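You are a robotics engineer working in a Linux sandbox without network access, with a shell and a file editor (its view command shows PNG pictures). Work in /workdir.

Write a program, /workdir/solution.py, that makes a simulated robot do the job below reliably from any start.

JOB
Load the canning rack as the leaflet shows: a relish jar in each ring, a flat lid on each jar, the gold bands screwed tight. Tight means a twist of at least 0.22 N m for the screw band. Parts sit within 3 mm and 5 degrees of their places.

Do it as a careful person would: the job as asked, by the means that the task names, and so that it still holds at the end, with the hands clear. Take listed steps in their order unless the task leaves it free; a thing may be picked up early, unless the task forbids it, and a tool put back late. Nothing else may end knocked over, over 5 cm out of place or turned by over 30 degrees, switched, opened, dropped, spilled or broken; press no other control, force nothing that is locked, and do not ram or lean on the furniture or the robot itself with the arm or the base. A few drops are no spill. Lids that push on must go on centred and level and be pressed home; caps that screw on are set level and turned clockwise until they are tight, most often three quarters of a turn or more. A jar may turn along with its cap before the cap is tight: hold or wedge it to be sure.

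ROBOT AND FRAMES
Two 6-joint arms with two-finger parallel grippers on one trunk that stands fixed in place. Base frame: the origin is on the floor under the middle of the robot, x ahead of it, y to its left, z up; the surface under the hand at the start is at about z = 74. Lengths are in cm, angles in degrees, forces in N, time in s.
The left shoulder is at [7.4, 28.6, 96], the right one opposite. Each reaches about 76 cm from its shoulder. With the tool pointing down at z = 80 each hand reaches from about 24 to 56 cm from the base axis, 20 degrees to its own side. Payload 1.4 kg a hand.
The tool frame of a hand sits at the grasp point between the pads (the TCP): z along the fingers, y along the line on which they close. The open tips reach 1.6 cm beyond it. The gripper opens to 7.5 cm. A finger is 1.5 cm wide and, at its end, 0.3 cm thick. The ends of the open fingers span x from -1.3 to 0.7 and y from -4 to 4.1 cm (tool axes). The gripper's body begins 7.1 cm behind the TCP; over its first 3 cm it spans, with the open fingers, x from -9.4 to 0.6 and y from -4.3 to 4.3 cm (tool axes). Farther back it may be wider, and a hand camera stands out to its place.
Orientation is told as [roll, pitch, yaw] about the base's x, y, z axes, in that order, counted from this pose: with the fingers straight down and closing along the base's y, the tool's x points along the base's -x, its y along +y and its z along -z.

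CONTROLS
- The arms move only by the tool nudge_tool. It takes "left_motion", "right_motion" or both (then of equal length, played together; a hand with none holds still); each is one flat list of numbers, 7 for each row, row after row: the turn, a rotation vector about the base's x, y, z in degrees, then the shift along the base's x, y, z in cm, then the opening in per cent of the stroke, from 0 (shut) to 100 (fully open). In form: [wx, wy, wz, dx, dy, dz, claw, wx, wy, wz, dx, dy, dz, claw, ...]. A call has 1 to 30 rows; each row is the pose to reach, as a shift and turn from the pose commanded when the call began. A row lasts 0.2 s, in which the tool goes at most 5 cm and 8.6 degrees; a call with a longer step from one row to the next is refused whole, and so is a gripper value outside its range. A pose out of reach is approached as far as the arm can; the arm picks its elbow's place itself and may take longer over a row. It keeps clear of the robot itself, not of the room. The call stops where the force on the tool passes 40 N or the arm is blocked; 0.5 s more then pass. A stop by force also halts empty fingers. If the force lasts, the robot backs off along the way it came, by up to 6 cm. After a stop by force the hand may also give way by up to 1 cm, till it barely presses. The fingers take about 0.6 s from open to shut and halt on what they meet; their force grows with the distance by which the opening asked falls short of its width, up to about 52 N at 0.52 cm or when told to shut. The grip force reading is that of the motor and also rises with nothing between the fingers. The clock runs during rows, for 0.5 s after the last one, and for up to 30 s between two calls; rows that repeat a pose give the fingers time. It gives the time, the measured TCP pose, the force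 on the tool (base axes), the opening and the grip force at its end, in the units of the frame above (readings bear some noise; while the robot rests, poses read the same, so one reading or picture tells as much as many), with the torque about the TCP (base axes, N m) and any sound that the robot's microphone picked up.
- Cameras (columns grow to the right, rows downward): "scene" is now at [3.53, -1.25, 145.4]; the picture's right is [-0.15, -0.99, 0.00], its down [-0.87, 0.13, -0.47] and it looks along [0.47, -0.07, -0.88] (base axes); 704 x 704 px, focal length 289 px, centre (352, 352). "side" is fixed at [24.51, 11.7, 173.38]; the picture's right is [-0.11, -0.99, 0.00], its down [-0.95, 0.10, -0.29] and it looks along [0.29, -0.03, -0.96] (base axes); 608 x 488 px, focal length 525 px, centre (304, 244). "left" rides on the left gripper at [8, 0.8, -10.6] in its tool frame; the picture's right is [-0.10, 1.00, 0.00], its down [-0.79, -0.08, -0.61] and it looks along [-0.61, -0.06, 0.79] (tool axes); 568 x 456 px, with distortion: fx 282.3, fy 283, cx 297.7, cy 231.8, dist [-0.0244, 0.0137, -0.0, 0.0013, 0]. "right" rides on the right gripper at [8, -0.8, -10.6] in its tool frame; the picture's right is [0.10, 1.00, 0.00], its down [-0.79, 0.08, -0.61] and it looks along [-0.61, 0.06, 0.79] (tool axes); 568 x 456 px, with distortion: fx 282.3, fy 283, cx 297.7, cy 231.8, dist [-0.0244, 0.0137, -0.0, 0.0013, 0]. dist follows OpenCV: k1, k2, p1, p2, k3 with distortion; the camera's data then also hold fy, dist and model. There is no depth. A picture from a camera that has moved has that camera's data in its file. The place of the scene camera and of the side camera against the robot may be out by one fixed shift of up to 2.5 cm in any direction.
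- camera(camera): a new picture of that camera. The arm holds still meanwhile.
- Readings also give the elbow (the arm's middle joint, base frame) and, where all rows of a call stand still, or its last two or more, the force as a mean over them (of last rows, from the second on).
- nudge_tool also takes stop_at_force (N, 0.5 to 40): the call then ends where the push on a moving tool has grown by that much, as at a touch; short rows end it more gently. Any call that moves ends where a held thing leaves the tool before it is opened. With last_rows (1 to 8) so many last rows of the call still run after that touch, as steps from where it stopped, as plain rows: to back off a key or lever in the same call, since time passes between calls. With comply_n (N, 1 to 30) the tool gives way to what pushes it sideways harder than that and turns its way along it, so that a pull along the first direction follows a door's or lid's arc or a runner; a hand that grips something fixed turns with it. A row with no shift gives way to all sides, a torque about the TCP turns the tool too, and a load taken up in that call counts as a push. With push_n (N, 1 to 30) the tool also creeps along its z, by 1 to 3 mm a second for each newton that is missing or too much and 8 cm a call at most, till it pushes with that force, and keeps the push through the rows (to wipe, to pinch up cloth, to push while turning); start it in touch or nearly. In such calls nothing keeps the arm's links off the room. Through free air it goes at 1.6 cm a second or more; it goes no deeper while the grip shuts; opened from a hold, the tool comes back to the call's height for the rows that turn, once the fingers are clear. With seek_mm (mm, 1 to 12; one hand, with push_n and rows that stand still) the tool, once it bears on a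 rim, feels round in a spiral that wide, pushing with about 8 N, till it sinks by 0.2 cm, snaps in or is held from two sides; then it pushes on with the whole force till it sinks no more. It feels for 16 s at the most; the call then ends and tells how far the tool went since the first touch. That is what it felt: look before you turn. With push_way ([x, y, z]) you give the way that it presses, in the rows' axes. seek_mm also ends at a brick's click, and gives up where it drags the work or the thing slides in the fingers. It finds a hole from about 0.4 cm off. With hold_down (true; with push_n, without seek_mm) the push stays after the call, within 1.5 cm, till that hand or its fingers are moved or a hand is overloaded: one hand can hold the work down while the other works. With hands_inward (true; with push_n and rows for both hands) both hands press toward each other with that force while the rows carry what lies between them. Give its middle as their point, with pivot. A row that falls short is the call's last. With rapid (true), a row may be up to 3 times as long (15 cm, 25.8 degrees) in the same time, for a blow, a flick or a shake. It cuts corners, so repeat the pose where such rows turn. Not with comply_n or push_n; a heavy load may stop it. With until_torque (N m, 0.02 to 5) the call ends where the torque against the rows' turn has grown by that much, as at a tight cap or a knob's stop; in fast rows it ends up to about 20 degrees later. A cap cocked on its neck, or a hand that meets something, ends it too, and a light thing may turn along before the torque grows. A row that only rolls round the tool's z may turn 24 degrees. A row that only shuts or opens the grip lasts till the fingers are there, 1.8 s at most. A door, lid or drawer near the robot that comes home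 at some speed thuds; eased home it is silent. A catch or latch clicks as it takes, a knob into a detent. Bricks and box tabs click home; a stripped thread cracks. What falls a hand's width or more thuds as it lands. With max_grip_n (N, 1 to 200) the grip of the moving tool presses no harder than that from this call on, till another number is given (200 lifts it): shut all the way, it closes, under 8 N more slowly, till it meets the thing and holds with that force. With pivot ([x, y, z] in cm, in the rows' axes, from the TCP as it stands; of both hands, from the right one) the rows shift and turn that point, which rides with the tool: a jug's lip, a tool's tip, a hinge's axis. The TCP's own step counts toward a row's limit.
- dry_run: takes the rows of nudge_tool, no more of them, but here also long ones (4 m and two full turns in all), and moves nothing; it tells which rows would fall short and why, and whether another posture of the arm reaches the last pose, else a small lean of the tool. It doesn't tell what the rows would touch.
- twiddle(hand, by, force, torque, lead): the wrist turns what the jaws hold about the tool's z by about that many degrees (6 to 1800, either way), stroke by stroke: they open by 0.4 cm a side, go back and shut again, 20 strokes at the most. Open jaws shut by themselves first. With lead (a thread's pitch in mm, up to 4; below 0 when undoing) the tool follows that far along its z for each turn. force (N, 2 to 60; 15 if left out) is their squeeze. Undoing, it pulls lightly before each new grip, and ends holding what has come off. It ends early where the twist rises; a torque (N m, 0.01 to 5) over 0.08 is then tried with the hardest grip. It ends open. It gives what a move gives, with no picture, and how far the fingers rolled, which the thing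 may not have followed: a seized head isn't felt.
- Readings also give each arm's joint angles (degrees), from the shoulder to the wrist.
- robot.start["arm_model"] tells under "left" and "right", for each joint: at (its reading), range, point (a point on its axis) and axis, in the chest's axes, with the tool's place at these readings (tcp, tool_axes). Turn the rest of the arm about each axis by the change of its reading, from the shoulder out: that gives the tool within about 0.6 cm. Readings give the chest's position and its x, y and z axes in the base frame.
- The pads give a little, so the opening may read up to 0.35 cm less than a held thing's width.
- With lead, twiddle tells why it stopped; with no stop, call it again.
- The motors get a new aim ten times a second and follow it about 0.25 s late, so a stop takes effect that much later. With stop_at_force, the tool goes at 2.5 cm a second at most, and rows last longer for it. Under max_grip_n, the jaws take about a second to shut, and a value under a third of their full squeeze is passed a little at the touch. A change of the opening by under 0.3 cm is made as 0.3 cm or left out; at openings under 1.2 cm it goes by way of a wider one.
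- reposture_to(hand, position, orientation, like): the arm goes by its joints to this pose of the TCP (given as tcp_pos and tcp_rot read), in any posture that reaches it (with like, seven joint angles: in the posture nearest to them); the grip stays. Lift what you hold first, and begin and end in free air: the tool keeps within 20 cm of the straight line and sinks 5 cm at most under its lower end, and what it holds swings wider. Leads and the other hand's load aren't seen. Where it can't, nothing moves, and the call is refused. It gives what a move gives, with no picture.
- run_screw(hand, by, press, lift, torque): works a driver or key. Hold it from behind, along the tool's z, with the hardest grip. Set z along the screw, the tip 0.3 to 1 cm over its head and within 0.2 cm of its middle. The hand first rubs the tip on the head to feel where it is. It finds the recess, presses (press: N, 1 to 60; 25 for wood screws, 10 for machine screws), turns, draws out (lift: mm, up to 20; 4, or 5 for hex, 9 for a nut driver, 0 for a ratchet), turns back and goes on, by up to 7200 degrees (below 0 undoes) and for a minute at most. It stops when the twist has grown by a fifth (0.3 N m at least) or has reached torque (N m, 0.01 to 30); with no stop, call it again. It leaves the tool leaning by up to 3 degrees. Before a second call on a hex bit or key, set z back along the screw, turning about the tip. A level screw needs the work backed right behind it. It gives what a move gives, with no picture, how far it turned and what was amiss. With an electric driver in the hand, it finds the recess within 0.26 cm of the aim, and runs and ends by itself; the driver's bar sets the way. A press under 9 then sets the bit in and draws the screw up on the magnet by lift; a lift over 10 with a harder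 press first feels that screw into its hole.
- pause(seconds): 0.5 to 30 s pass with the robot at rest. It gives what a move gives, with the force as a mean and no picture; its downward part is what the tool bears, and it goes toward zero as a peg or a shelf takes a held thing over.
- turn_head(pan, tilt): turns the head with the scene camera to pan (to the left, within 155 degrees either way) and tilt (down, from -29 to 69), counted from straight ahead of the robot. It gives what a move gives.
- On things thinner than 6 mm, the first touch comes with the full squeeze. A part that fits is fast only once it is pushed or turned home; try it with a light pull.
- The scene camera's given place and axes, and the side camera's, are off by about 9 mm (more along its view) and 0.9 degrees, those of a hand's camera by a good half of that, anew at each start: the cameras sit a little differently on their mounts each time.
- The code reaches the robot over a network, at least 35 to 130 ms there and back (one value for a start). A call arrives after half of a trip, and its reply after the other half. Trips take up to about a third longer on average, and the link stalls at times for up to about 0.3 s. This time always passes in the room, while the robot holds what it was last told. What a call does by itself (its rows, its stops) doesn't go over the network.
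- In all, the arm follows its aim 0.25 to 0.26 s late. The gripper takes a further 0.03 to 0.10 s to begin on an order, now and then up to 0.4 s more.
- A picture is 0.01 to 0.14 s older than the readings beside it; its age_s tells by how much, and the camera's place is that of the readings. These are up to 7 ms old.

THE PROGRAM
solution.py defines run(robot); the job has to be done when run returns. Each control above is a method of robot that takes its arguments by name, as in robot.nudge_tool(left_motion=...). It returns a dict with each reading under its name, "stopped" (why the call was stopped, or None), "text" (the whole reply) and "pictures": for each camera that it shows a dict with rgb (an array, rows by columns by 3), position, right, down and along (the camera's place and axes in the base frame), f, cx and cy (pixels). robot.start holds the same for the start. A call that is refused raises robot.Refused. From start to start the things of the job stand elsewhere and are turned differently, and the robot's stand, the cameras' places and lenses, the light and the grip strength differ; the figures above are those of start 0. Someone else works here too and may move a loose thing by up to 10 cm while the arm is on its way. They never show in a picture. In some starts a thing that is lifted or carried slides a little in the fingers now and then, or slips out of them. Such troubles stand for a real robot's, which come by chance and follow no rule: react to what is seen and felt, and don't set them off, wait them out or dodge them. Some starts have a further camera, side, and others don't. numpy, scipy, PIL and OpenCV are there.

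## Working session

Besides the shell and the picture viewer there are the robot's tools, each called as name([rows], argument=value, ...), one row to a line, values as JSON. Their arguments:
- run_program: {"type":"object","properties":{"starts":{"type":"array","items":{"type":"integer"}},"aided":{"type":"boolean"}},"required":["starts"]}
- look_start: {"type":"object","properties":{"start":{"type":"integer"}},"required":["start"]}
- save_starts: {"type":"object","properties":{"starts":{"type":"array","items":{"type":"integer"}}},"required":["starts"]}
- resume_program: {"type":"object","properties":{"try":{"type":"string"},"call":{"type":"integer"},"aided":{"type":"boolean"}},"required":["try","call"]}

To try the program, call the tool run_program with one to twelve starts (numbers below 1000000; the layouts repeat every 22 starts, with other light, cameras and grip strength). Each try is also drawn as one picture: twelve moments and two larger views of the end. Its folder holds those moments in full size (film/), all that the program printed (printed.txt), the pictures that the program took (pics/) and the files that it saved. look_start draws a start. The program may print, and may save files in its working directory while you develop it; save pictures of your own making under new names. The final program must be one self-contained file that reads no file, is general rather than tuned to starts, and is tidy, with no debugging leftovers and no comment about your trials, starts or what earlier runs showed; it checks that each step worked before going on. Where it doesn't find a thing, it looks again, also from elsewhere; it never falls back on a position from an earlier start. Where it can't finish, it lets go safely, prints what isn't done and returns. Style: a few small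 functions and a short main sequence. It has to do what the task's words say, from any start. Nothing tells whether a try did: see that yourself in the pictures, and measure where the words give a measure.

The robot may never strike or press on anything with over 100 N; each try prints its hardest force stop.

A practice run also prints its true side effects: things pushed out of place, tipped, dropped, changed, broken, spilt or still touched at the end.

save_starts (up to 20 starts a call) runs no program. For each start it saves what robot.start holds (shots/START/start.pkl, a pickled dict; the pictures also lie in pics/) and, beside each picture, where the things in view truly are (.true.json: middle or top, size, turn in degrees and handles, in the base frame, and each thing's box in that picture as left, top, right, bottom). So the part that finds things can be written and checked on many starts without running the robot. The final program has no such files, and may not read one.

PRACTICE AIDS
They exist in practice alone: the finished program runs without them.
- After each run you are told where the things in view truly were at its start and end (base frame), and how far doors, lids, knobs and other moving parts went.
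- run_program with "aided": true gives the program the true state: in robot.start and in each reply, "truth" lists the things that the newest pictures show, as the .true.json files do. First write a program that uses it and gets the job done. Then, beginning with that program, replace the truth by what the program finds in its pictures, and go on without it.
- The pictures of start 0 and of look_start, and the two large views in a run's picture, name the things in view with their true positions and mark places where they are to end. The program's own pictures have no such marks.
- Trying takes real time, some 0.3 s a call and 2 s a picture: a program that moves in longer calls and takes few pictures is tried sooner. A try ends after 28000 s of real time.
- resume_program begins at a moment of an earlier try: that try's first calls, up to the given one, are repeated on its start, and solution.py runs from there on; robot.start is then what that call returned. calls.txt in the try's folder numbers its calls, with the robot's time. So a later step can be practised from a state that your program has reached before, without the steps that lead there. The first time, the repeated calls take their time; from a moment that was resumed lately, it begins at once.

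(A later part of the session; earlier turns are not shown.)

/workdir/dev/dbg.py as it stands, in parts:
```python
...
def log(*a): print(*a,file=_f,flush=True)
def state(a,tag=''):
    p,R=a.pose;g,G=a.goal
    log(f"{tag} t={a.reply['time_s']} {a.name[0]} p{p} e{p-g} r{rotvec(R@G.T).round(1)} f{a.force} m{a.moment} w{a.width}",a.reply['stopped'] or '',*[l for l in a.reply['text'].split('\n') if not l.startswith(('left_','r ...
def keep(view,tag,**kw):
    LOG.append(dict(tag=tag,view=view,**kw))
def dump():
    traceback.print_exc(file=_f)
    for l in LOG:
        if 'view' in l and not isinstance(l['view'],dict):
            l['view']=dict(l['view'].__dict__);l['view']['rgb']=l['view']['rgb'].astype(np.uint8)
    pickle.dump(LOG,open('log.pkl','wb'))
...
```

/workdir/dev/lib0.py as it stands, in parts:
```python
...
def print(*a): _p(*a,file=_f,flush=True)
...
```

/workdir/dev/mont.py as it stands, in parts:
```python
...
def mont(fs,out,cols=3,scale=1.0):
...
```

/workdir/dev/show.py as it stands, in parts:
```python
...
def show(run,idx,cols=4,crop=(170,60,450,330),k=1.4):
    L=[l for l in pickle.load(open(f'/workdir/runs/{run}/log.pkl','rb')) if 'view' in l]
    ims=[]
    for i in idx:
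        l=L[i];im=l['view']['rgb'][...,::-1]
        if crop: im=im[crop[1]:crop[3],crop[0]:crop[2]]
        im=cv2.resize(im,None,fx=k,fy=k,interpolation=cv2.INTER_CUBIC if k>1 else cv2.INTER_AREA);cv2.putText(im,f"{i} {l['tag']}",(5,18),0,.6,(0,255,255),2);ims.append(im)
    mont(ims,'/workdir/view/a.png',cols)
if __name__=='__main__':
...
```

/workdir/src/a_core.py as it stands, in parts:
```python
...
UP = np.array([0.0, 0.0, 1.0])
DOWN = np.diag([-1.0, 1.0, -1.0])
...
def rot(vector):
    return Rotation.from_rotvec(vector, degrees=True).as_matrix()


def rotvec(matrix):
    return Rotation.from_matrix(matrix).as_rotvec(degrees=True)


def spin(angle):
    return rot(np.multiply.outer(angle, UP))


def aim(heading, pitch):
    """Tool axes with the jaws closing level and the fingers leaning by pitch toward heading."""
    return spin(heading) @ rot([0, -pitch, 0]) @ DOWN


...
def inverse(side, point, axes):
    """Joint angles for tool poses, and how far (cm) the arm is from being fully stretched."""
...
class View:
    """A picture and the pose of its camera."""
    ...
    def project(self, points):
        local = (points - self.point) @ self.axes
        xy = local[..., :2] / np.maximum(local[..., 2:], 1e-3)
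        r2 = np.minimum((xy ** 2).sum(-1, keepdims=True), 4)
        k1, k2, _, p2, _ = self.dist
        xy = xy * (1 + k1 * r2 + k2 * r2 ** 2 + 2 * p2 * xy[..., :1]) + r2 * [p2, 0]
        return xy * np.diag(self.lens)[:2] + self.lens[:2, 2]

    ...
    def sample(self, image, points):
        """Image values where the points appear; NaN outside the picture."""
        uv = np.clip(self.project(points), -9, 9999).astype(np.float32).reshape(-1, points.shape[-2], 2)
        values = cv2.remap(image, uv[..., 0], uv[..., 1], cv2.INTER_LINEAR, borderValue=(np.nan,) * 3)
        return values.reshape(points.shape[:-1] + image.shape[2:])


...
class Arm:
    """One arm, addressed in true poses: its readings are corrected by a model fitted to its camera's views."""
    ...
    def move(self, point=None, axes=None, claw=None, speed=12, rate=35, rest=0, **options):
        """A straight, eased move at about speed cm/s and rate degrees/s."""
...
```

```bash
cd /workdir; cat runs/011_start1/out.txt
```

```text
relax t=257.0 l p[33.29  8.32 83.31] e[-0.17 -0.08  0.04] r[-0.1 -0.5  0.1] f[-1.4  1.1 -0.1] m[-0.03  0.04  0.01] w5.7 
    open screw band [33.3, 8.2, 82.2] 58.0 0 | jar [33.3, 8.2, 78.7] -88.0 0 | rack [38.5, 12.9, 76.6] -92.0
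back t=268.1 l p[33.1   8.06 83.24] e[ 0.02 -0.01 -0.02] r[-0.   0.3  0.1] f[ 0.  -0.9 -0.8] m[0.01 0.03 0.  ] w7.49 
      dq [ 0.14 -0.05  0.11  0.31 -0.94 -0.18] tau [-0.25  0.22  0.   -0.11 -0.13  0.03] grip 0.2
shut t=269.7 l p[33.07  8.07 83.21] e[-0.01  0.   -0.05] r[-0.   0.3 -0. ] f[-0.8  0.3 -0.2] m[ 0.05  0.02 -0.02] w5.7 
    shut screw band [33.2, 8.3, 82.2] 58.0 0 | jar [33.3, 8.2, 78.7] -88.0 0 | rack [38.5, 12.9, 76.6] -92.0
press 0 t=271.7 l p[33.07  8.07 83.21] e[-0.01  0.   -0.05] r[-0.   0.3 -0. ] f[ 0.5 -1.   0.2] m[0.04 0.04 0.02] w5.7 
      dq [ 0.07  0.2  -0.17  0.16 -0.18 -0.1 ] tau [-0.15 -0.13 -0.35 -0.19 -0.08  0.06] grip 60.0
turn 0 t=273.9 l p[33.01  8.1  83.2 ] e[-0.04 -0.05 -0.06] r[0.1 0.2 0.2] f[ 2.8 -1.3  0.1] m[0.05 0.01 0.03] w5.7 
      dq [-0.07  0.27 -0.25  0.27 -0.02  0.28] tau [ 0.27 -0.37 -1.09 -0.7   0.15  0.1 ] grip 60.0
    turn screw band [33.2, 8.2, 82.2] 38.0 0 | jar [33.3, 8.2, 78.7] -108.0 0 | rack [38.5, 12.9, 76.6] -92.0
press 5 t=276.0 l p[33.01  8.16 83.2 ] e[-0.04  0.01 -0.06] r[0.1 0.2 0.3] f[0.2 0.2 4.7] m[0.09 0.04 0.02] w5.7 
      dq [ 0.01 -0.96 -0.93  0.3  -0.16  0.26] tau [ 0.12 -1.44 -0.95  0.09  0.07 -0.01] grip 59.8
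turn 5 t=278.3 l p[32.98  8.24 83.18] e[-0.06 -0.   -0.09] r[0.4 0.2 0.5] f[ 0.3 -1.   3.5] m[0.12 0.04 0.05] w5.7 
      dq [-0.17 -0.85 -1.06  0.34  0.23  0.65] tau [-0.16 -1.14 -0.98 -0.1  -0.04  0.07] grip 59.9
    turn screw band [33.3, 8.3, 82.2] 19.0 0 | jar [33.3, 8.2, 78.7] -128.0 0 | rack [38.5, 12.9, 76.6] -92.0
press 10 t=280.3 l p[33.    8.29 83.15] e[-0.05  0.05 -0.12] r[0.4 0.2 0.3] f[-0.1 -1.2  9. ] m[0.19 0.03 0.03] w5.7 
      dq [-0.1  -2.02 -1.76  0.16  0.05  0.38] tau [-0.32 -2.86 -2.08 -0.03 -0.07  0.04] grip 60.3
turn 10 t=282.6 l p[33.07  8.35 83.13] e[-0.01  0.02 -0.13] r[ 0.6 -0.   0.5] f[ 1.  -1.3  8.9] m[ 0.   -0.01  0.04] w5.7 
      dq [-0.22 -1.93 -1.85 -0.02  0.38  0.65] tau [-0.11 -3.09 -2.57 -0.42 -0.09  0.07] grip 60.0
    turn screw band [33.3, 8.2, 82.2] -2.0 0 | jar [33.3, 8.2, 78.7] -148.0 0 | rack [38.5, 12.9, 76.6] -92.0
press 15 t=284.7 l p[33.08  8.43 83.09] e[ 0.    0.11 -0.18] r[ 0.5 -0.2  0.4] f[-2.6  1.8 14.6] m[ 0.07 -0.13  0.08] w5.7 
      dq [-0.12 -3.27 -2.25 -0.57  0.24  0.48] tau [ 0.03 -4.38 -2.13  0.65  0.08  0.04] grip 59.9
turn 15 t=287.0 l p[33.19  8.32 83.09] e[ 0.07 -0.07 -0.18] r[ 0.3 -0.3  0.8] f[-0.4 -0.3 13.7] m[ 0.02 -0.11  0.09] w5.7 
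      dq [-0.26 -3.15 -2.4  -0.79  0.29  1.09] tau [-0.08 -4.51 -3.08 -0.1  -0.03  0.11] grip 59.5
    turn screw band [33.4, 8.1, 82.2] -21.0 0 | jar [33.4, 8.1, 78.7] -167.0 0 | rack [38.5, 12.9, 76.6] -92.0
press 20 t=289.0 l p[33.22  8.37 83.07] e[ 0.09 -0.02 -0.2 ] r[ 0.4 -0.3  0.5] f[-0.4 -1.  19.2] m[-0.02 -0.1   0.12] w5.7 
      dq [-0.18 -4.31 -3.16 -0.93  0.07  0.78] tau [-0.24 -6.36 -4.47 -0.25 -0.18  0.17] grip 59.8
turn 20 t=291.4 l p[33.36  8.25 83.09] e[ 0.15 -0.19 -0.17] r[ 0.1 -0.4  0.9] f[-1.6  0.4 17.4] m[-0.25 -0.14  0.12] w5.7 
      dq [-0.28 -4.25 -3.27 -0.91  0.04  1.39] tau [-0.1  -5.75 -3.56  0.06 -0.28  0.19] grip 59.7
    turn screw band [33.5, 8.0, 82.2] -41.0 0 | jar [33.5, 8.0, 78.7] 174.0 0 | rack [38.5, 12.9, 76.6] -92.0
press 25 t=293.4 l p[33.33  8.3  83.05] e[ 0.12 -0.14 -0.21] r[ 0.2 -0.5  0.7] f[-0.4 -0.4 23.6] m[-0.2   0.05  0.05] w5.7 
      dq [-0.3  -5.49 -3.83 -1.1  -0.08  1.19] tau [-0.14 -7.76 -5.29 -0.13 -0.37  0.14] grip 59.7
turn 25 t=295.7 l p[33.43  8.28 83.07] e[ 0.14 -0.18 -0.2 ] r[-0.1 -0.5  1.1] f[-1.3  1.  22.8] m[-0.23 -0.01  0.15] w5.7 
      dq [-0.21 -5.63 -3.6  -0.78 -0.35  1.76] tau [ 0.15 -7.38 -4.54  0.27 -0.27  0.25] grip 58.9
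    turn screw band [33.6, 8.0, 82.2] -60.0 0 | jar [33.6, 8.0, 78.7] 155.0 0 | rack [38.5, 12.9, 76.6] -92.0
press 30 t=297.7 l p[33.18  8.51 82.63] e[-0.11  0.05 -0.64] r[0.5 0.1 0.9] f[ 0.5 -0.2 26.4] m[-0.16  0.1   0.04] w5.7 
      dq [-0.19 -6.28 -4.04 -0.65 -0.45  1.57] tau [ 0.09 -8.61 -5.86 -0.03 -0.28  0.11] grip 59.9
turn 30 t=300.0 l p[33.25  8.48 82.61] e[-0.13  0.03 -0.66] r[0.4 0.2 1.3] f[-0.9 -0.2 27.7] m[-0.12  0.1   0.1 ] w5.7 
      dq [-0.18 -6.34 -3.83  0.23 -0.65  2.06] tau [-0.14 -8.88 -5.56  0.45 -0.41  0.23] grip 60.3
    turn screw band [33.6, 8.0, 82.2] -80.0 0 | jar [33.6, 8.0, 78.7] 136.0 0 | rack [38.5, 12.9, 76.6] -92.0
relax t=302.4 l p[33.45  8.21 83.19] e[ 0.06 -0.23 -0.07] r[-0.4 -0.4  0.3] f[ 1.6 -0.6  0.1] m[-0.08 -0.02  0.06] w5.7 
    relax screw band [33.4, 8.1, 82.2] -81.0 0 | jar [33.5, 8.1, 78.7] 135.0 0 | rack [38.5, 12.9, 76.6] -92.0
NoneType: None
```

```bash
cd /workdir; cat > dev/e9.py <<'E'
def run(robot):
    try:
        a=Arm(robot,'left');b=Arm(robot,'right')
        a.move([35,20,100],aim(-40,30));b.move([35,-20,100],aim(40,30))
        c=np.array([45,0,90.])
        for h in (30,45,60,75,90):
            for pa,pb in((30,30),(40,40),(50,50),(60,60),(30,60),(15,70)):
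                rows=[]
                for arm,R,p in((a,aim(-h,pa),c),(b,aim(h,pb),c-UP*2.5)):
                    p=p-R@[0,0,1.]
                    rows.append([*rotvec(R@arm.sent[1].T),*(p-R@[0,0,8]-arm.sent[0]),80,*rotvec(R@arm.sent[1].T),*(p-arm.sent[0]),80])
                try: r=robot.dry_run(left_motion=rows[0],right_motion=rows[1]);log(h,pa,pb,r['text'])
                except robot.Refused as e: log(h,pa,pb,'refused',e)
        b.move([26,-40,98],aim(0,5))
        a.move([45,20,105],aim(-20,40),claw=100)
        W=np.array([6,30,108])+spin(-30)@[42,0,0]
        for roll in (0,-25,-50,-75,-100,25,50,75,100):
            R=aim(-30,90)@rot([0,0,roll]);a.move(W-R@[-4.4,0,-16.63],R,rest=3)
            for cam in('side','scene'):keep(View(robot.camera(camera=cam)['pictures'][cam]),f'{cam} {roll}',read=a.read,joints=a.reply['left_joint angles'])
        for roll in (90,0):
            R=aim(-30,90)@rot([0,0,roll]);a.move(W-R@[-4.4,0,-16.63],R,rest=3,claw=0)
            for cam in('side','scene'):keep(View(robot.camera(camera=cam)['pictures'][cam]),f'{cam} {roll} shut',read=a.read)
    finally: dump()
E
cat src/a_core.py dev/dbg.py dev/e9.py > solution.py
```

```text
(no output)
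```

run_program(starts=[1], aided=true)

```text
start 1: the program ran to its end; ended at 49 s after 67 calls; force stops 0; side effects: none; picture: runs/012_start1/film.png
truly, at the start (base frame, cm): canning rack middle [39.0, 12.0, 76.6], turned -88.0 degrees; relish jar middle [42.5, 43.0, 77.9], turned 112.0 degrees; flat lid middle [25.9, -9.6, 76.4], turned -101.0 degrees; relish jar middle [54.9, 44.2, 77.9], turned -173.0 degrees; flat lid middle [24.3, -18.1, 76.4], turned -101.0 degrees; relish jar middle [32.6, 30.0, 77.9], turned 137.0 degrees; flat lid middle [34.1, -11.1, 76.4], turned -101.0 degrees; relish jar middle [53.8, 31.5, 77.9], turned 34.0 degrees; flat lid middle [32.5, -19.6, 76.4], turned -101.0 degrees; screw band middle [43.0, -9.0, 74.7], turned -90.0 degrees; screw band middle [46.6, -17.3, 74.7], turned -85.0 degrees; screw band middle [54.9, -6.8, 74.7], turned 86.0 degrees; screw band middle [63.6, -14.1, 74.7], turned 141.0 degrees; peg board middle [29.2, -14.6, 75.1], turned -101.0 degrees; white pizza box lid flap middle [37.5, -31.9, 74.1], turned to 0.0 degrees (shut 90.0, open 0.0); white pizza box left lid wing middle [27.4, -42.2, 74.1], turned to 0.0 degrees (shut 90.0, open 0.0)
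truly, at the end (base frame, cm): canning rack middle [39.0, 12.0, 76.6], turned -88.0 degrees; relish jar middle [42.5, 43.0, 77.9], turned 112.0 degrees; flat lid middle [25.9, -9.6, 76.4], turned -101.0 degrees; relish jar middle [54.9, 44.2, 77.9], turned -173.0 degrees; flat lid middle [24.3, -18.1, 76.4], turned -101.0 degrees; relish jar middle [32.6, 30.0, 77.9], turned 137.0 degrees; flat lid middle [34.1, -11.1, 76.4], turned -101.0 degrees; relish jar middle [53.8, 31.5, 77.9], turned 34.0 degrees; flat lid middle [32.5, -19.6, 76.4], turned -101.0 degrees; screw band middle [43.0, -9.0, 74.7], turned -90.0 degrees; screw band middle [46.6, -17.3, 74.7], turned -85.0 degrees; screw band middle [54.9, -6.8, 74.7], turned 86.0 degrees; screw band middle [63.6, -14.1, 74.7], turned 141.0 degrees; white pizza box left lid wing middle [27.4, -42.2, 74.1], turned to 0.0 degrees (shut 90.0, open 0.0); white pizza box lid middle [37.5, -42.5, 74.1], turned to 0.0 degrees (shut 90.0, open 0.0); white pizza box lid flap middle [37.5, -31.9, 74.1], turned to 0.0 degrees (shut 90.0, open 0.0)
truly, parts that move: white pizza box lid flap turns from 90 (shut) to 0 (open) degrees: 0 at the start, 0 to 0 on the way, 0 at the end; white pizza box left lid wing turns from 90 (shut) to 0 (open) degrees: 0 at the start, 0 to 0 on the way, 0 at the end; white pizza box lid turns from 90 (shut) to 0 (open) degrees: 0 at the start, 0 to 0 on the way, 0 at the end
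```

```bash
cd /workdir; cut -c1-420 runs/012_start1/out.txt | head -70
```

```text
30 30 30 left hand would fall short: row 1, 2 (row 1: the arm would meet the other arm; short by 2.9 cm and 1.0 degrees; another posture of the arm reaches the last pose)
right hand would fall short: row 1, 2 (row 1: the arm would meet the other arm; short by 2.4 cm and 1.0 degrees; another posture of the arm reaches the last pose)
30 40 40 left hand would fall short: row 2 (row 2: the arm would meet the other arm; short by 8.0 cm and 0.0 degrees; another posture of the arm reaches the last pose)
right hand would fall short: row 2 (row 2: the arm would meet the other arm; short by 5.5 cm and 0.0 degrees; another posture of the arm reaches the last pose)
30 50 50 left hand would fall short: row 2 (row 2: the arm would meet the other arm; short by 2.0 cm and 0.0 degrees; another posture of the arm reaches the last pose)
right hand would fall short: row 2 (row 2: the arm would meet the other arm; short by 0.8 cm and 0.0 degrees; another posture of the arm reaches the last pose)
30 60 60 every row is in reach
30 30 60 every row is in reach
30 15 70 every row is in reach
45 30 30 left hand would fall short: row 1, 2 (row 1: the arm would meet the other arm; short by 1.0 cm and 0.0 degrees; another posture of the arm reaches the last pose)
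right hand would fall short: row 2 (row 2: the arm would meet the other arm; short by 7.1 cm and 0.0 degrees; another posture of the arm reaches the last pose)
45 40 40 left hand would fall short: row 2 (row 2: the arm would meet the other arm; short by 1.1 cm and 0.0 degrees; another posture of the arm reaches the last pose)
right hand would fall short: row 2 (row 2: the arm would meet the other arm; short by 3.3 cm and 0.0 degrees; another posture of the arm reaches the last pose)
45 50 50 every row is in reach
45 60 60 every row is in reach
45 30 60 every row is in reach
45 15 70 every row is in reach
60 30 30 left hand would fall short: row 2 (row 2: the arm would meet the other arm; short by 5.1 cm and 0.0 degrees; another posture of the arm reaches the last pose)
right hand would fall short: row 2 (row 2: the arm would meet the other arm; short by 5.1 cm and 0.0 degrees; another posture of the arm reaches the last pose)
60 40 40 right hand would fall short: row 2 (row 2: the arm would meet the other arm; short by 1.9 cm and 0.0 degrees; another posture of the arm reaches the last pose)
60 50 50 every row is in reach
60 60 60 every row is in reach
60 30 60 every row is in reach
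60 15 70 every row is in reach
75 30 30 left hand would fall short: row 2 (row 2: the arm would meet the other arm; short by 4.0 cm and 0.0 degrees; another posture of the arm reaches the last pose)
right hand would fall short: row 2 (row 2: the arm would meet the other arm; short by 3.1 cm and 0.0 degrees; another posture of the arm reaches the last pose)
75 40 40 every row is in reach
75 50 50 every row is in reach
75 60 60 every row is in reach
75 30 60 every row is in reach
75 15 70 left hand would fall short: row 1 (row 1: joint 4 at its end (1 is at the shoulder); short by 0.3 cm and 1.0 degrees; another posture of the arm reaches the last pose)
90 30 30 left hand would fall short: row 2 (row 2: the arm would meet the other arm; short by 3.7 cm and 0.0 degrees; another posture of the arm reaches the last pose)
right hand would fall short: row 2 (row 2: the arm would meet the other arm; short by 2.4 cm and 0.0 degrees; another posture of the arm reaches the last pose)
90 40 40 every row is in reach
90 50 50 every row is in reach
90 60 60 every row is in reach
90 30 60 every row is in reach
90 15 70 left hand would fall short: row 1 (row 1: joint 4 at its end (1 is at the shoulder); short by 1.3 cm and 3.0 degrees; another posture of the arm reaches the last pose)
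NoneType: None
```

```bash
cd /workdir; python - <<'E'
import pickle,cv2,numpy as np,sys
sys.path.insert(0,'dev');from mont import mont
exec(open('src/a_core.py').read())
L=pickle.load(open('runs/012_start1/log.pkl','rb'))
ims=[]
for l in L:
    if not l['tag'].startswith('side'):continue
    v=View.__new__(View);v.__dict__=l['view'];p,R=l['read']
    c=v.project(p+R@[-3,0,-11]).astype(int)
    im=cv2.resize(cv2.getRectSubPix(v.rgb[...,::-1].copy(),(280,280),(float(c[0]),float(c[1]))),None,fx=1.6,fy=1.6,interpolation=cv2.INTER_CUBIC)
    im=(255*(im/255.)**.6).astype(np.uint8)
    cv2.putText(im,l['tag'],(5,18),0,.6,(0,255,255),2);ims.append(im)
mont(ims,'view/a.png',4)
E
```

```text
(no output)
```

View /workdir/view/a.png

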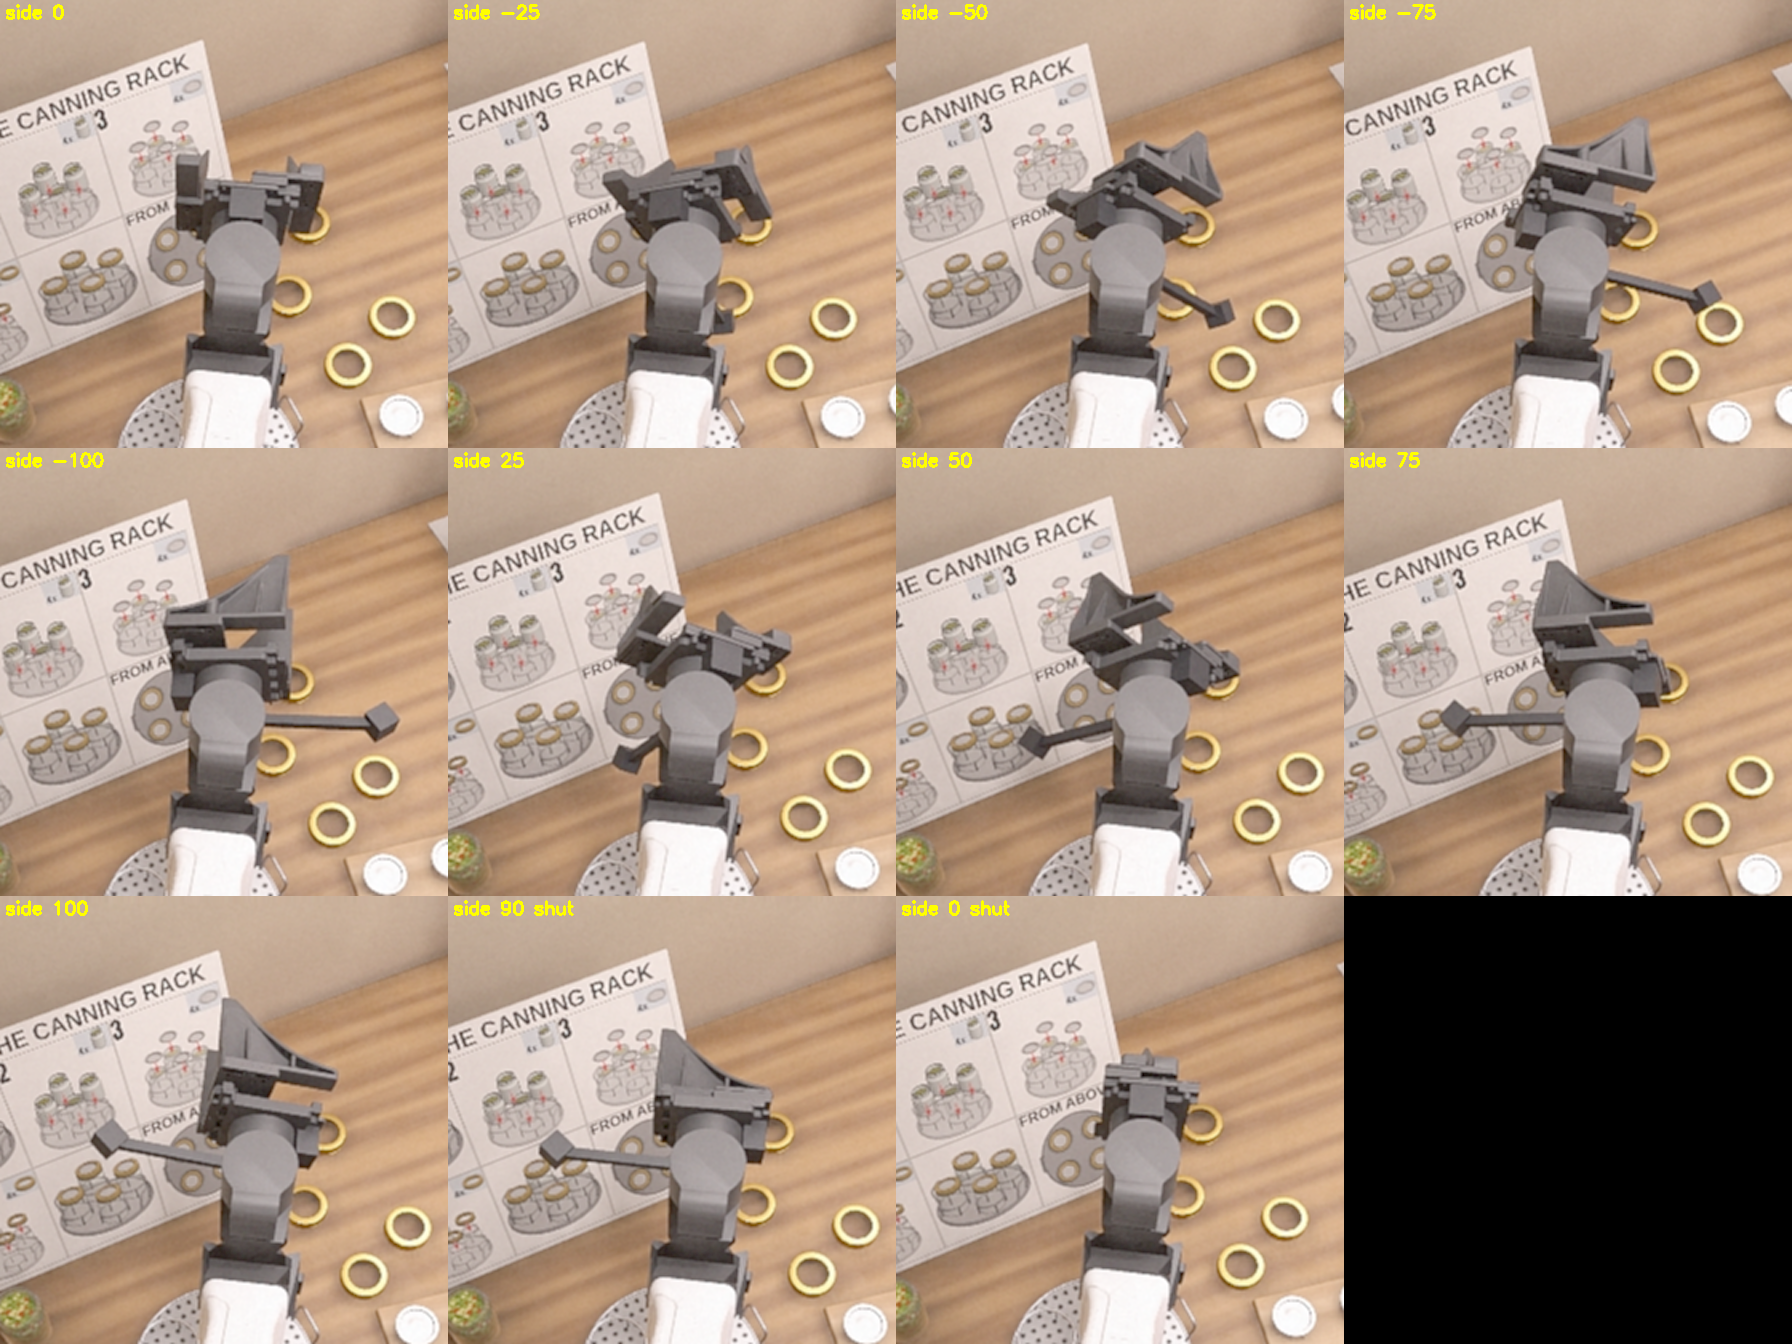

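```bash
cd /workdir; cat > dev/e9.py <<'E'
def run(robot):
    try:
        a=Arm(robot,'left');b=Arm(robot,'right')
        b.move([24,-45,98],aim(-30,5))
        a.move([40,20,105],aim(-40,40),claw=100)
        W=np.array([34,14,116]);robot.turn_head(pan=0,tilt=45)
        B=spin(-30)@rot([0,-90,0])@rot([-60,0,0])@DOWN
        log(inverse(1,W-B@[-4.4,0,-16.63],B))
        for roll in (0,-15,-30,-45,-60,-75,-90,-105,15,30,45,60,75,90,105):
            R=B@rot([0,0,roll]);a.move(W-R@[-4.4,0,-16.63],R,rest=3);state(a)
            for cam in('side',):keep(View(robot.camera(camera=cam)['pictures'][cam]),f'{cam} {roll}',read=a.read,joints=a.reply['left_joint angles'])
    finally: dump()
E
cat src/a_core.py dev/dbg.py dev/e9.py > solution.py
```

```text
(no output)
```

run_program(starts=[1], aided=true)

```text
start 1: the program ran to its end; ended at 44 s after 33 calls; force stops 0; side effects: none; picture: runs/013_start1/film.png
truly, at the start (base frame, cm): canning rack middle [39.0, 12.0, 76.6], turned -88.0 degrees; relish jar middle [42.5, 43.0, 77.9], turned 112.0 degrees; flat lid middle [25.9, -9.6, 76.4], turned -101.0 degrees; relish jar middle [54.9, 44.2, 77.9], turned -173.0 degrees; flat lid middle [24.3, -18.1, 76.4], turned -101.0 degrees; relish jar middle [32.6, 30.0, 77.9], turned 137.0 degrees; flat lid middle [34.1, -11.1, 76.4], turned -101.0 degrees; relish jar middle [53.8, 31.5, 77.9], turned 34.0 degrees; flat lid middle [32.5, -19.6, 76.4], turned -101.0 degrees; screw band middle [43.0, -9.0, 74.7], turned -90.0 degrees; screw band middle [46.6, -17.3, 74.7], turned -85.0 degrees; screw band middle [54.9, -6.8, 74.7], turned 86.0 degrees; screw band middle [63.6, -14.1, 74.7], turned 141.0 degrees; peg board middle [29.2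, -14.6, 75.1], turned -101.0 degrees; white pizza box lid flap middle [37.5, -31.9, 74.1], turned to 0.0 degrees (shut 90.0, open 0.0); white pizza box left lid wing middle [27.4, -42.2, 74.1], turned to 0.0 degrees (shut 90.0, open 0.0)
truly, at the end (base frame, cm): canning rack middle [39.0, 12.0, 76.6], turned -88.0 degrees; relish jar middle [42.5, 43.0, 77.9], turned 112.0 degrees; flat lid middle [25.9, -9.6, 76.4], turned -101.0 degrees; relish jar middle [54.9, 44.2, 77.9], turned -173.0 degrees; flat lid middle [24.3, -18.1, 76.4], turned -101.0 degrees; relish jar middle [32.6, 30.0, 77.9], turned 137.0 degrees; flat lid middle [34.1, -11.1, 76.4], turned -101.0 degrees; relish jar middle [53.8, 31.5, 77.9], turned 34.0 degrees; flat lid middle [32.5, -19.6, 76.4], turned -101.0 degrees; screw band middle [43.0, -9.0, 74.7], turned -90.0 degrees; screw band middle [46.6, -17.3, 74.7], turned -85.0 degrees; screw band middle [54.9, -6.8, 74.7], turned 86.0 degrees; screw band middle [63.6, -14.1, 74.7], turned 141.0 degrees; white pizza box left lid wing middle [27.4, -42.2, 74.1], turned to 0.0 degrees (shut 90.0, open 0.0); white pizza box left back ear middle [26.5, -53.6, 74.1], turned to 0.0 degrees (shut 90.0, open 0.0); white pizza box lid middle [37.5, -42.5, 74.1], turned to 0.0 degrees (shut 90.0, open 0.0)
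truly, parts that move: white pizza box lid flap turns from 90 (shut) to 0 (open) degrees: 0 at the start, 0 to 0 on the way, 0 at the end; white pizza box left lid wing turns from 90 (shut) to 0 (open) degrees: 0 at the start, 0 to 0 on the way, 0 at the end; white pizza box lid turns from 90 (shut) to 0 (open) degrees: 0 at the start, 0 to 0 on the way, 0 at the end; white pizza box back wall turns from 90 (shut) to 0 (open) degrees: -0 at the start, -0 to -0 on the way, -0 at the end; white pizza box left back ear turns from 90 (shut) to 0 (open) degrees: 0 at the start, 0 to 0 on the way, 0 at the end
```

```bash
cd /workdir; head -5 runs/013_start1/out.txt; python - <<'E'
import pickle,cv2,numpy as np,sys
sys.path.insert(0,'dev');from mont import mont
exec(open('src/a_core.py').read())
L=pickle.load(open('runs/013_start1/log.pkl','rb'))
ims=[]
for l in L:
    if not l['tag'].startswith('side'):continue
    v=View.__new__(View);v.__dict__=l['view'];p,R=l['read']
    c=v.project(p+R@[-3,0,-11]).astype(int)
    im=cv2.resize(cv2.getRectSubPix(v.rgb[...,::-1].copy(),(280,280),(float(c[0]),float(c[1]))),None,fx=1.4,fy=1.4,interpolation=cv2.INTER_CUBIC)
    im=(255*(im/255.)**.6).astype(np.uint8)
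    cv2.putText(im,l['tag'],(5,18),0,.6,(0,255,255),2);ims.append(im)
mont(ims,'view/a.png',5);print(v.point)
E
```

```text
(array([-29.74,  -3.39, 121.74, -28.35, -60.26,   0.  ]), np.float64(21.25825915068185))
 t=12.2 l p[ 34.13  -2.53 111.8 ] e[0.13 0.1  0.2 ] r[ 0.1 -0.1  0.6] f[1.1 0.  1.6] m[ 0.   -0.02  0.05] w7.49 
 t=14.4 l p[ 32.97  -2.57 111.86] e[0.11 0.06 0.11] r[ 0.1 -0.2  0.2] f[-0.5  0.   0.8] m[0.04 0.02 0.03] w7.49 
 t=16.4 l p[ 31.86  -2.57 112.21] e[0.06 0.06 0.02] r[ 0.1 -0.1  0.1] f[-1.   0.4 -0.8] m[ 0.01 -0.02  0.02] w7.49 
 t=18.3 l p[ 30.95  -2.59 112.88] e[ 0.06  0.04 -0.01] r[ 0.1 -0.2  0.1] f[ 1.  -0.3  0.7] m[ 0.01 -0.04  0.02] w7.49 
[  9.03  26.25 172.77]
```

View /workdir/view/a.png

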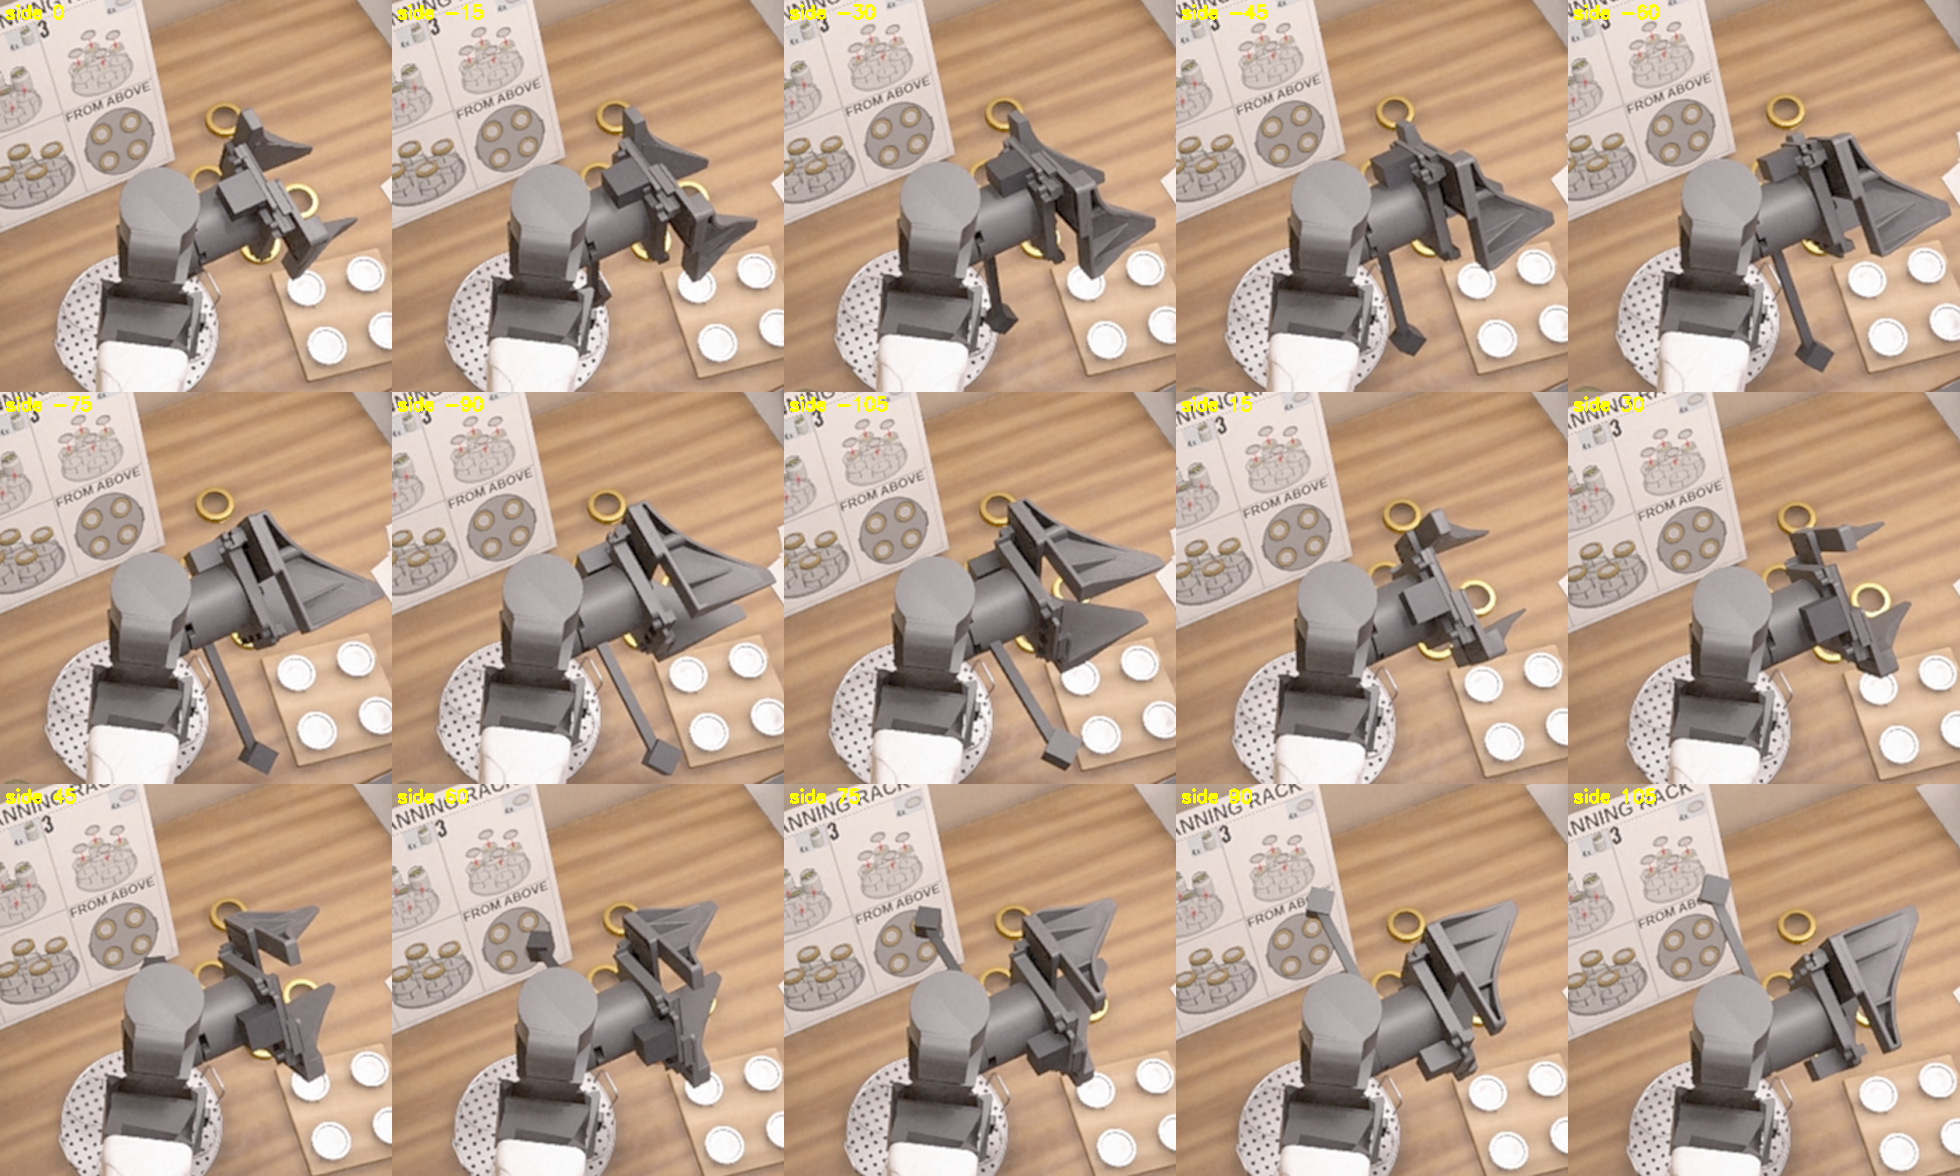

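```bash
cd /workdir; cat > dev/carve.py <<'E'
import pickle,cv2,numpy as np,sys
sys.path.insert(0,'dev');from mont import mont
exec(open('src/a_core.py').read())
from scipy.optimize import minimize
L=pickle.load(open('runs/013_start1/log.pkl','rb'))
V=[]
for l in L:
    v=View.__new__(View);v.__dict__=l['view'];im=v.rgb.astype(np.float32)
    m=((im[...,0]<135)&(im[...,0]-im[...,2]<22)).astype(np.uint8);m=cv2.morphologyEx(m,cv2.MORPH_CLOSE,np.ones((3,3)));m=cv2.morphologyEx(m,cv2.MORPH_OPEN,np.ones((2,2)))
    V.append((v,cv2.GaussianBlur(m.astype(np.float32),(0,0),.8),l['read']))
def carve(x,G):
    out=np.ones(G.shape[:-1],np.float32)
    W=np.array([34,14,116.])
    for v,m,(p,R) in V:
        P=(G@R.T+p-W)@rot(x[3:]).T+W+x[:3]
        out=np.minimum(out,np.nan_to_num(v.sample(m,P)))
    return out
G=np.moveaxis(np.mgrid[-11:11:.5,-7:7:.5,-12:3:.5],0,-1)
wt=np.ones(G.shape[:-1]);wt[(G[...,0]>3)|(G[...,2]>-3)]=6
d=V[0][0];ray=np.array([34,5,114.])-d.point;ray/=np.linalg.norm(ray)
def full(y):
    s=y[:3]-ray*(y[:3]@ray);return np.r_[s,y[3:]]
best=min(((-(carve(np.r_[i,j,0,0,0,0],G)*wt).sum(),i,j) for i in np.arange(-4,4.1,1) for j in np.arange(-4,4.1,1)))
r=minimize(lambda y:-(carve(full(y),G)*wt).sum(),np.r_[best[1],best[2],0,0,0,0],method='Powell',options=dict(xtol=.03,ftol=1e-3));x=full(r.x);print(x,r.fun,best)
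G=np.moveaxis(np.mgrid[-12:12:.15,-8:8:.15,-21:3:.15],0,-1);O=np.concatenate([carve(x,g) for g in np.array_split(G,16)])>.45
np.save('/tmp/hand.npy',O)
def draw(img,x0,y0,name):
    im=cv2.resize((img*255).astype(np.uint8),None,fx=4,fy=4,interpolation=cv2.INTER_NEAREST);im=cv2.cvtColor(im,cv2.COLOR_GRAY2BGR)
    for k in range(-22,14,2):
        u=int((k-x0)/.15*4);w=int((k-y0)/.15*4)
        cv2.line(im,(u,0),(u,999),(0,90,200) if k else (0,255,0));cv2.line(im,(0,w),(999,w),(0,90,200) if k else (0,255,0));cv2.putText(im,str(k),(u+2,12),0,.4,(0,255,255));cv2.putText(im,str(k),(2,w-2),0,.4,(0,255,255))
    cv2.putText(im,name,(30,40),0,.6,(255,255,0));return cv2.copyMakeBorder(im,0,640-im.shape[0],0,640-im.shape[1],0)
n=lambda a:(a>0)*.3+.7*a/a.max()
ims=[draw(n(O.sum(1).T),-12,-21,'x-z'),draw(n(O.sum(0).T),-8,-21,'y-z')]
for z0,z1 in((-2,0),(-4,-2),(-6,-4),(-9,-6)):ims.append(draw(n(O[:,:,int((z0+21)/.15):int((z1+21)/.15)].sum(2).T),-12,-8,f'x-y {z0}..{z1}'))
mont(ims,'view/a.png',3)
E
time python dev/carve.py
```

```text
[-2.93416871  5.8173016  -3.35007405 -2.65503457  1.10773917  1.33716997] -10670.877984229295 (np.float64(-5157.417320659443), np.float64(-3.0), np.float64(4.0))
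real	0m25.992s
user	0m26.074s
sys	0m0.220s
```

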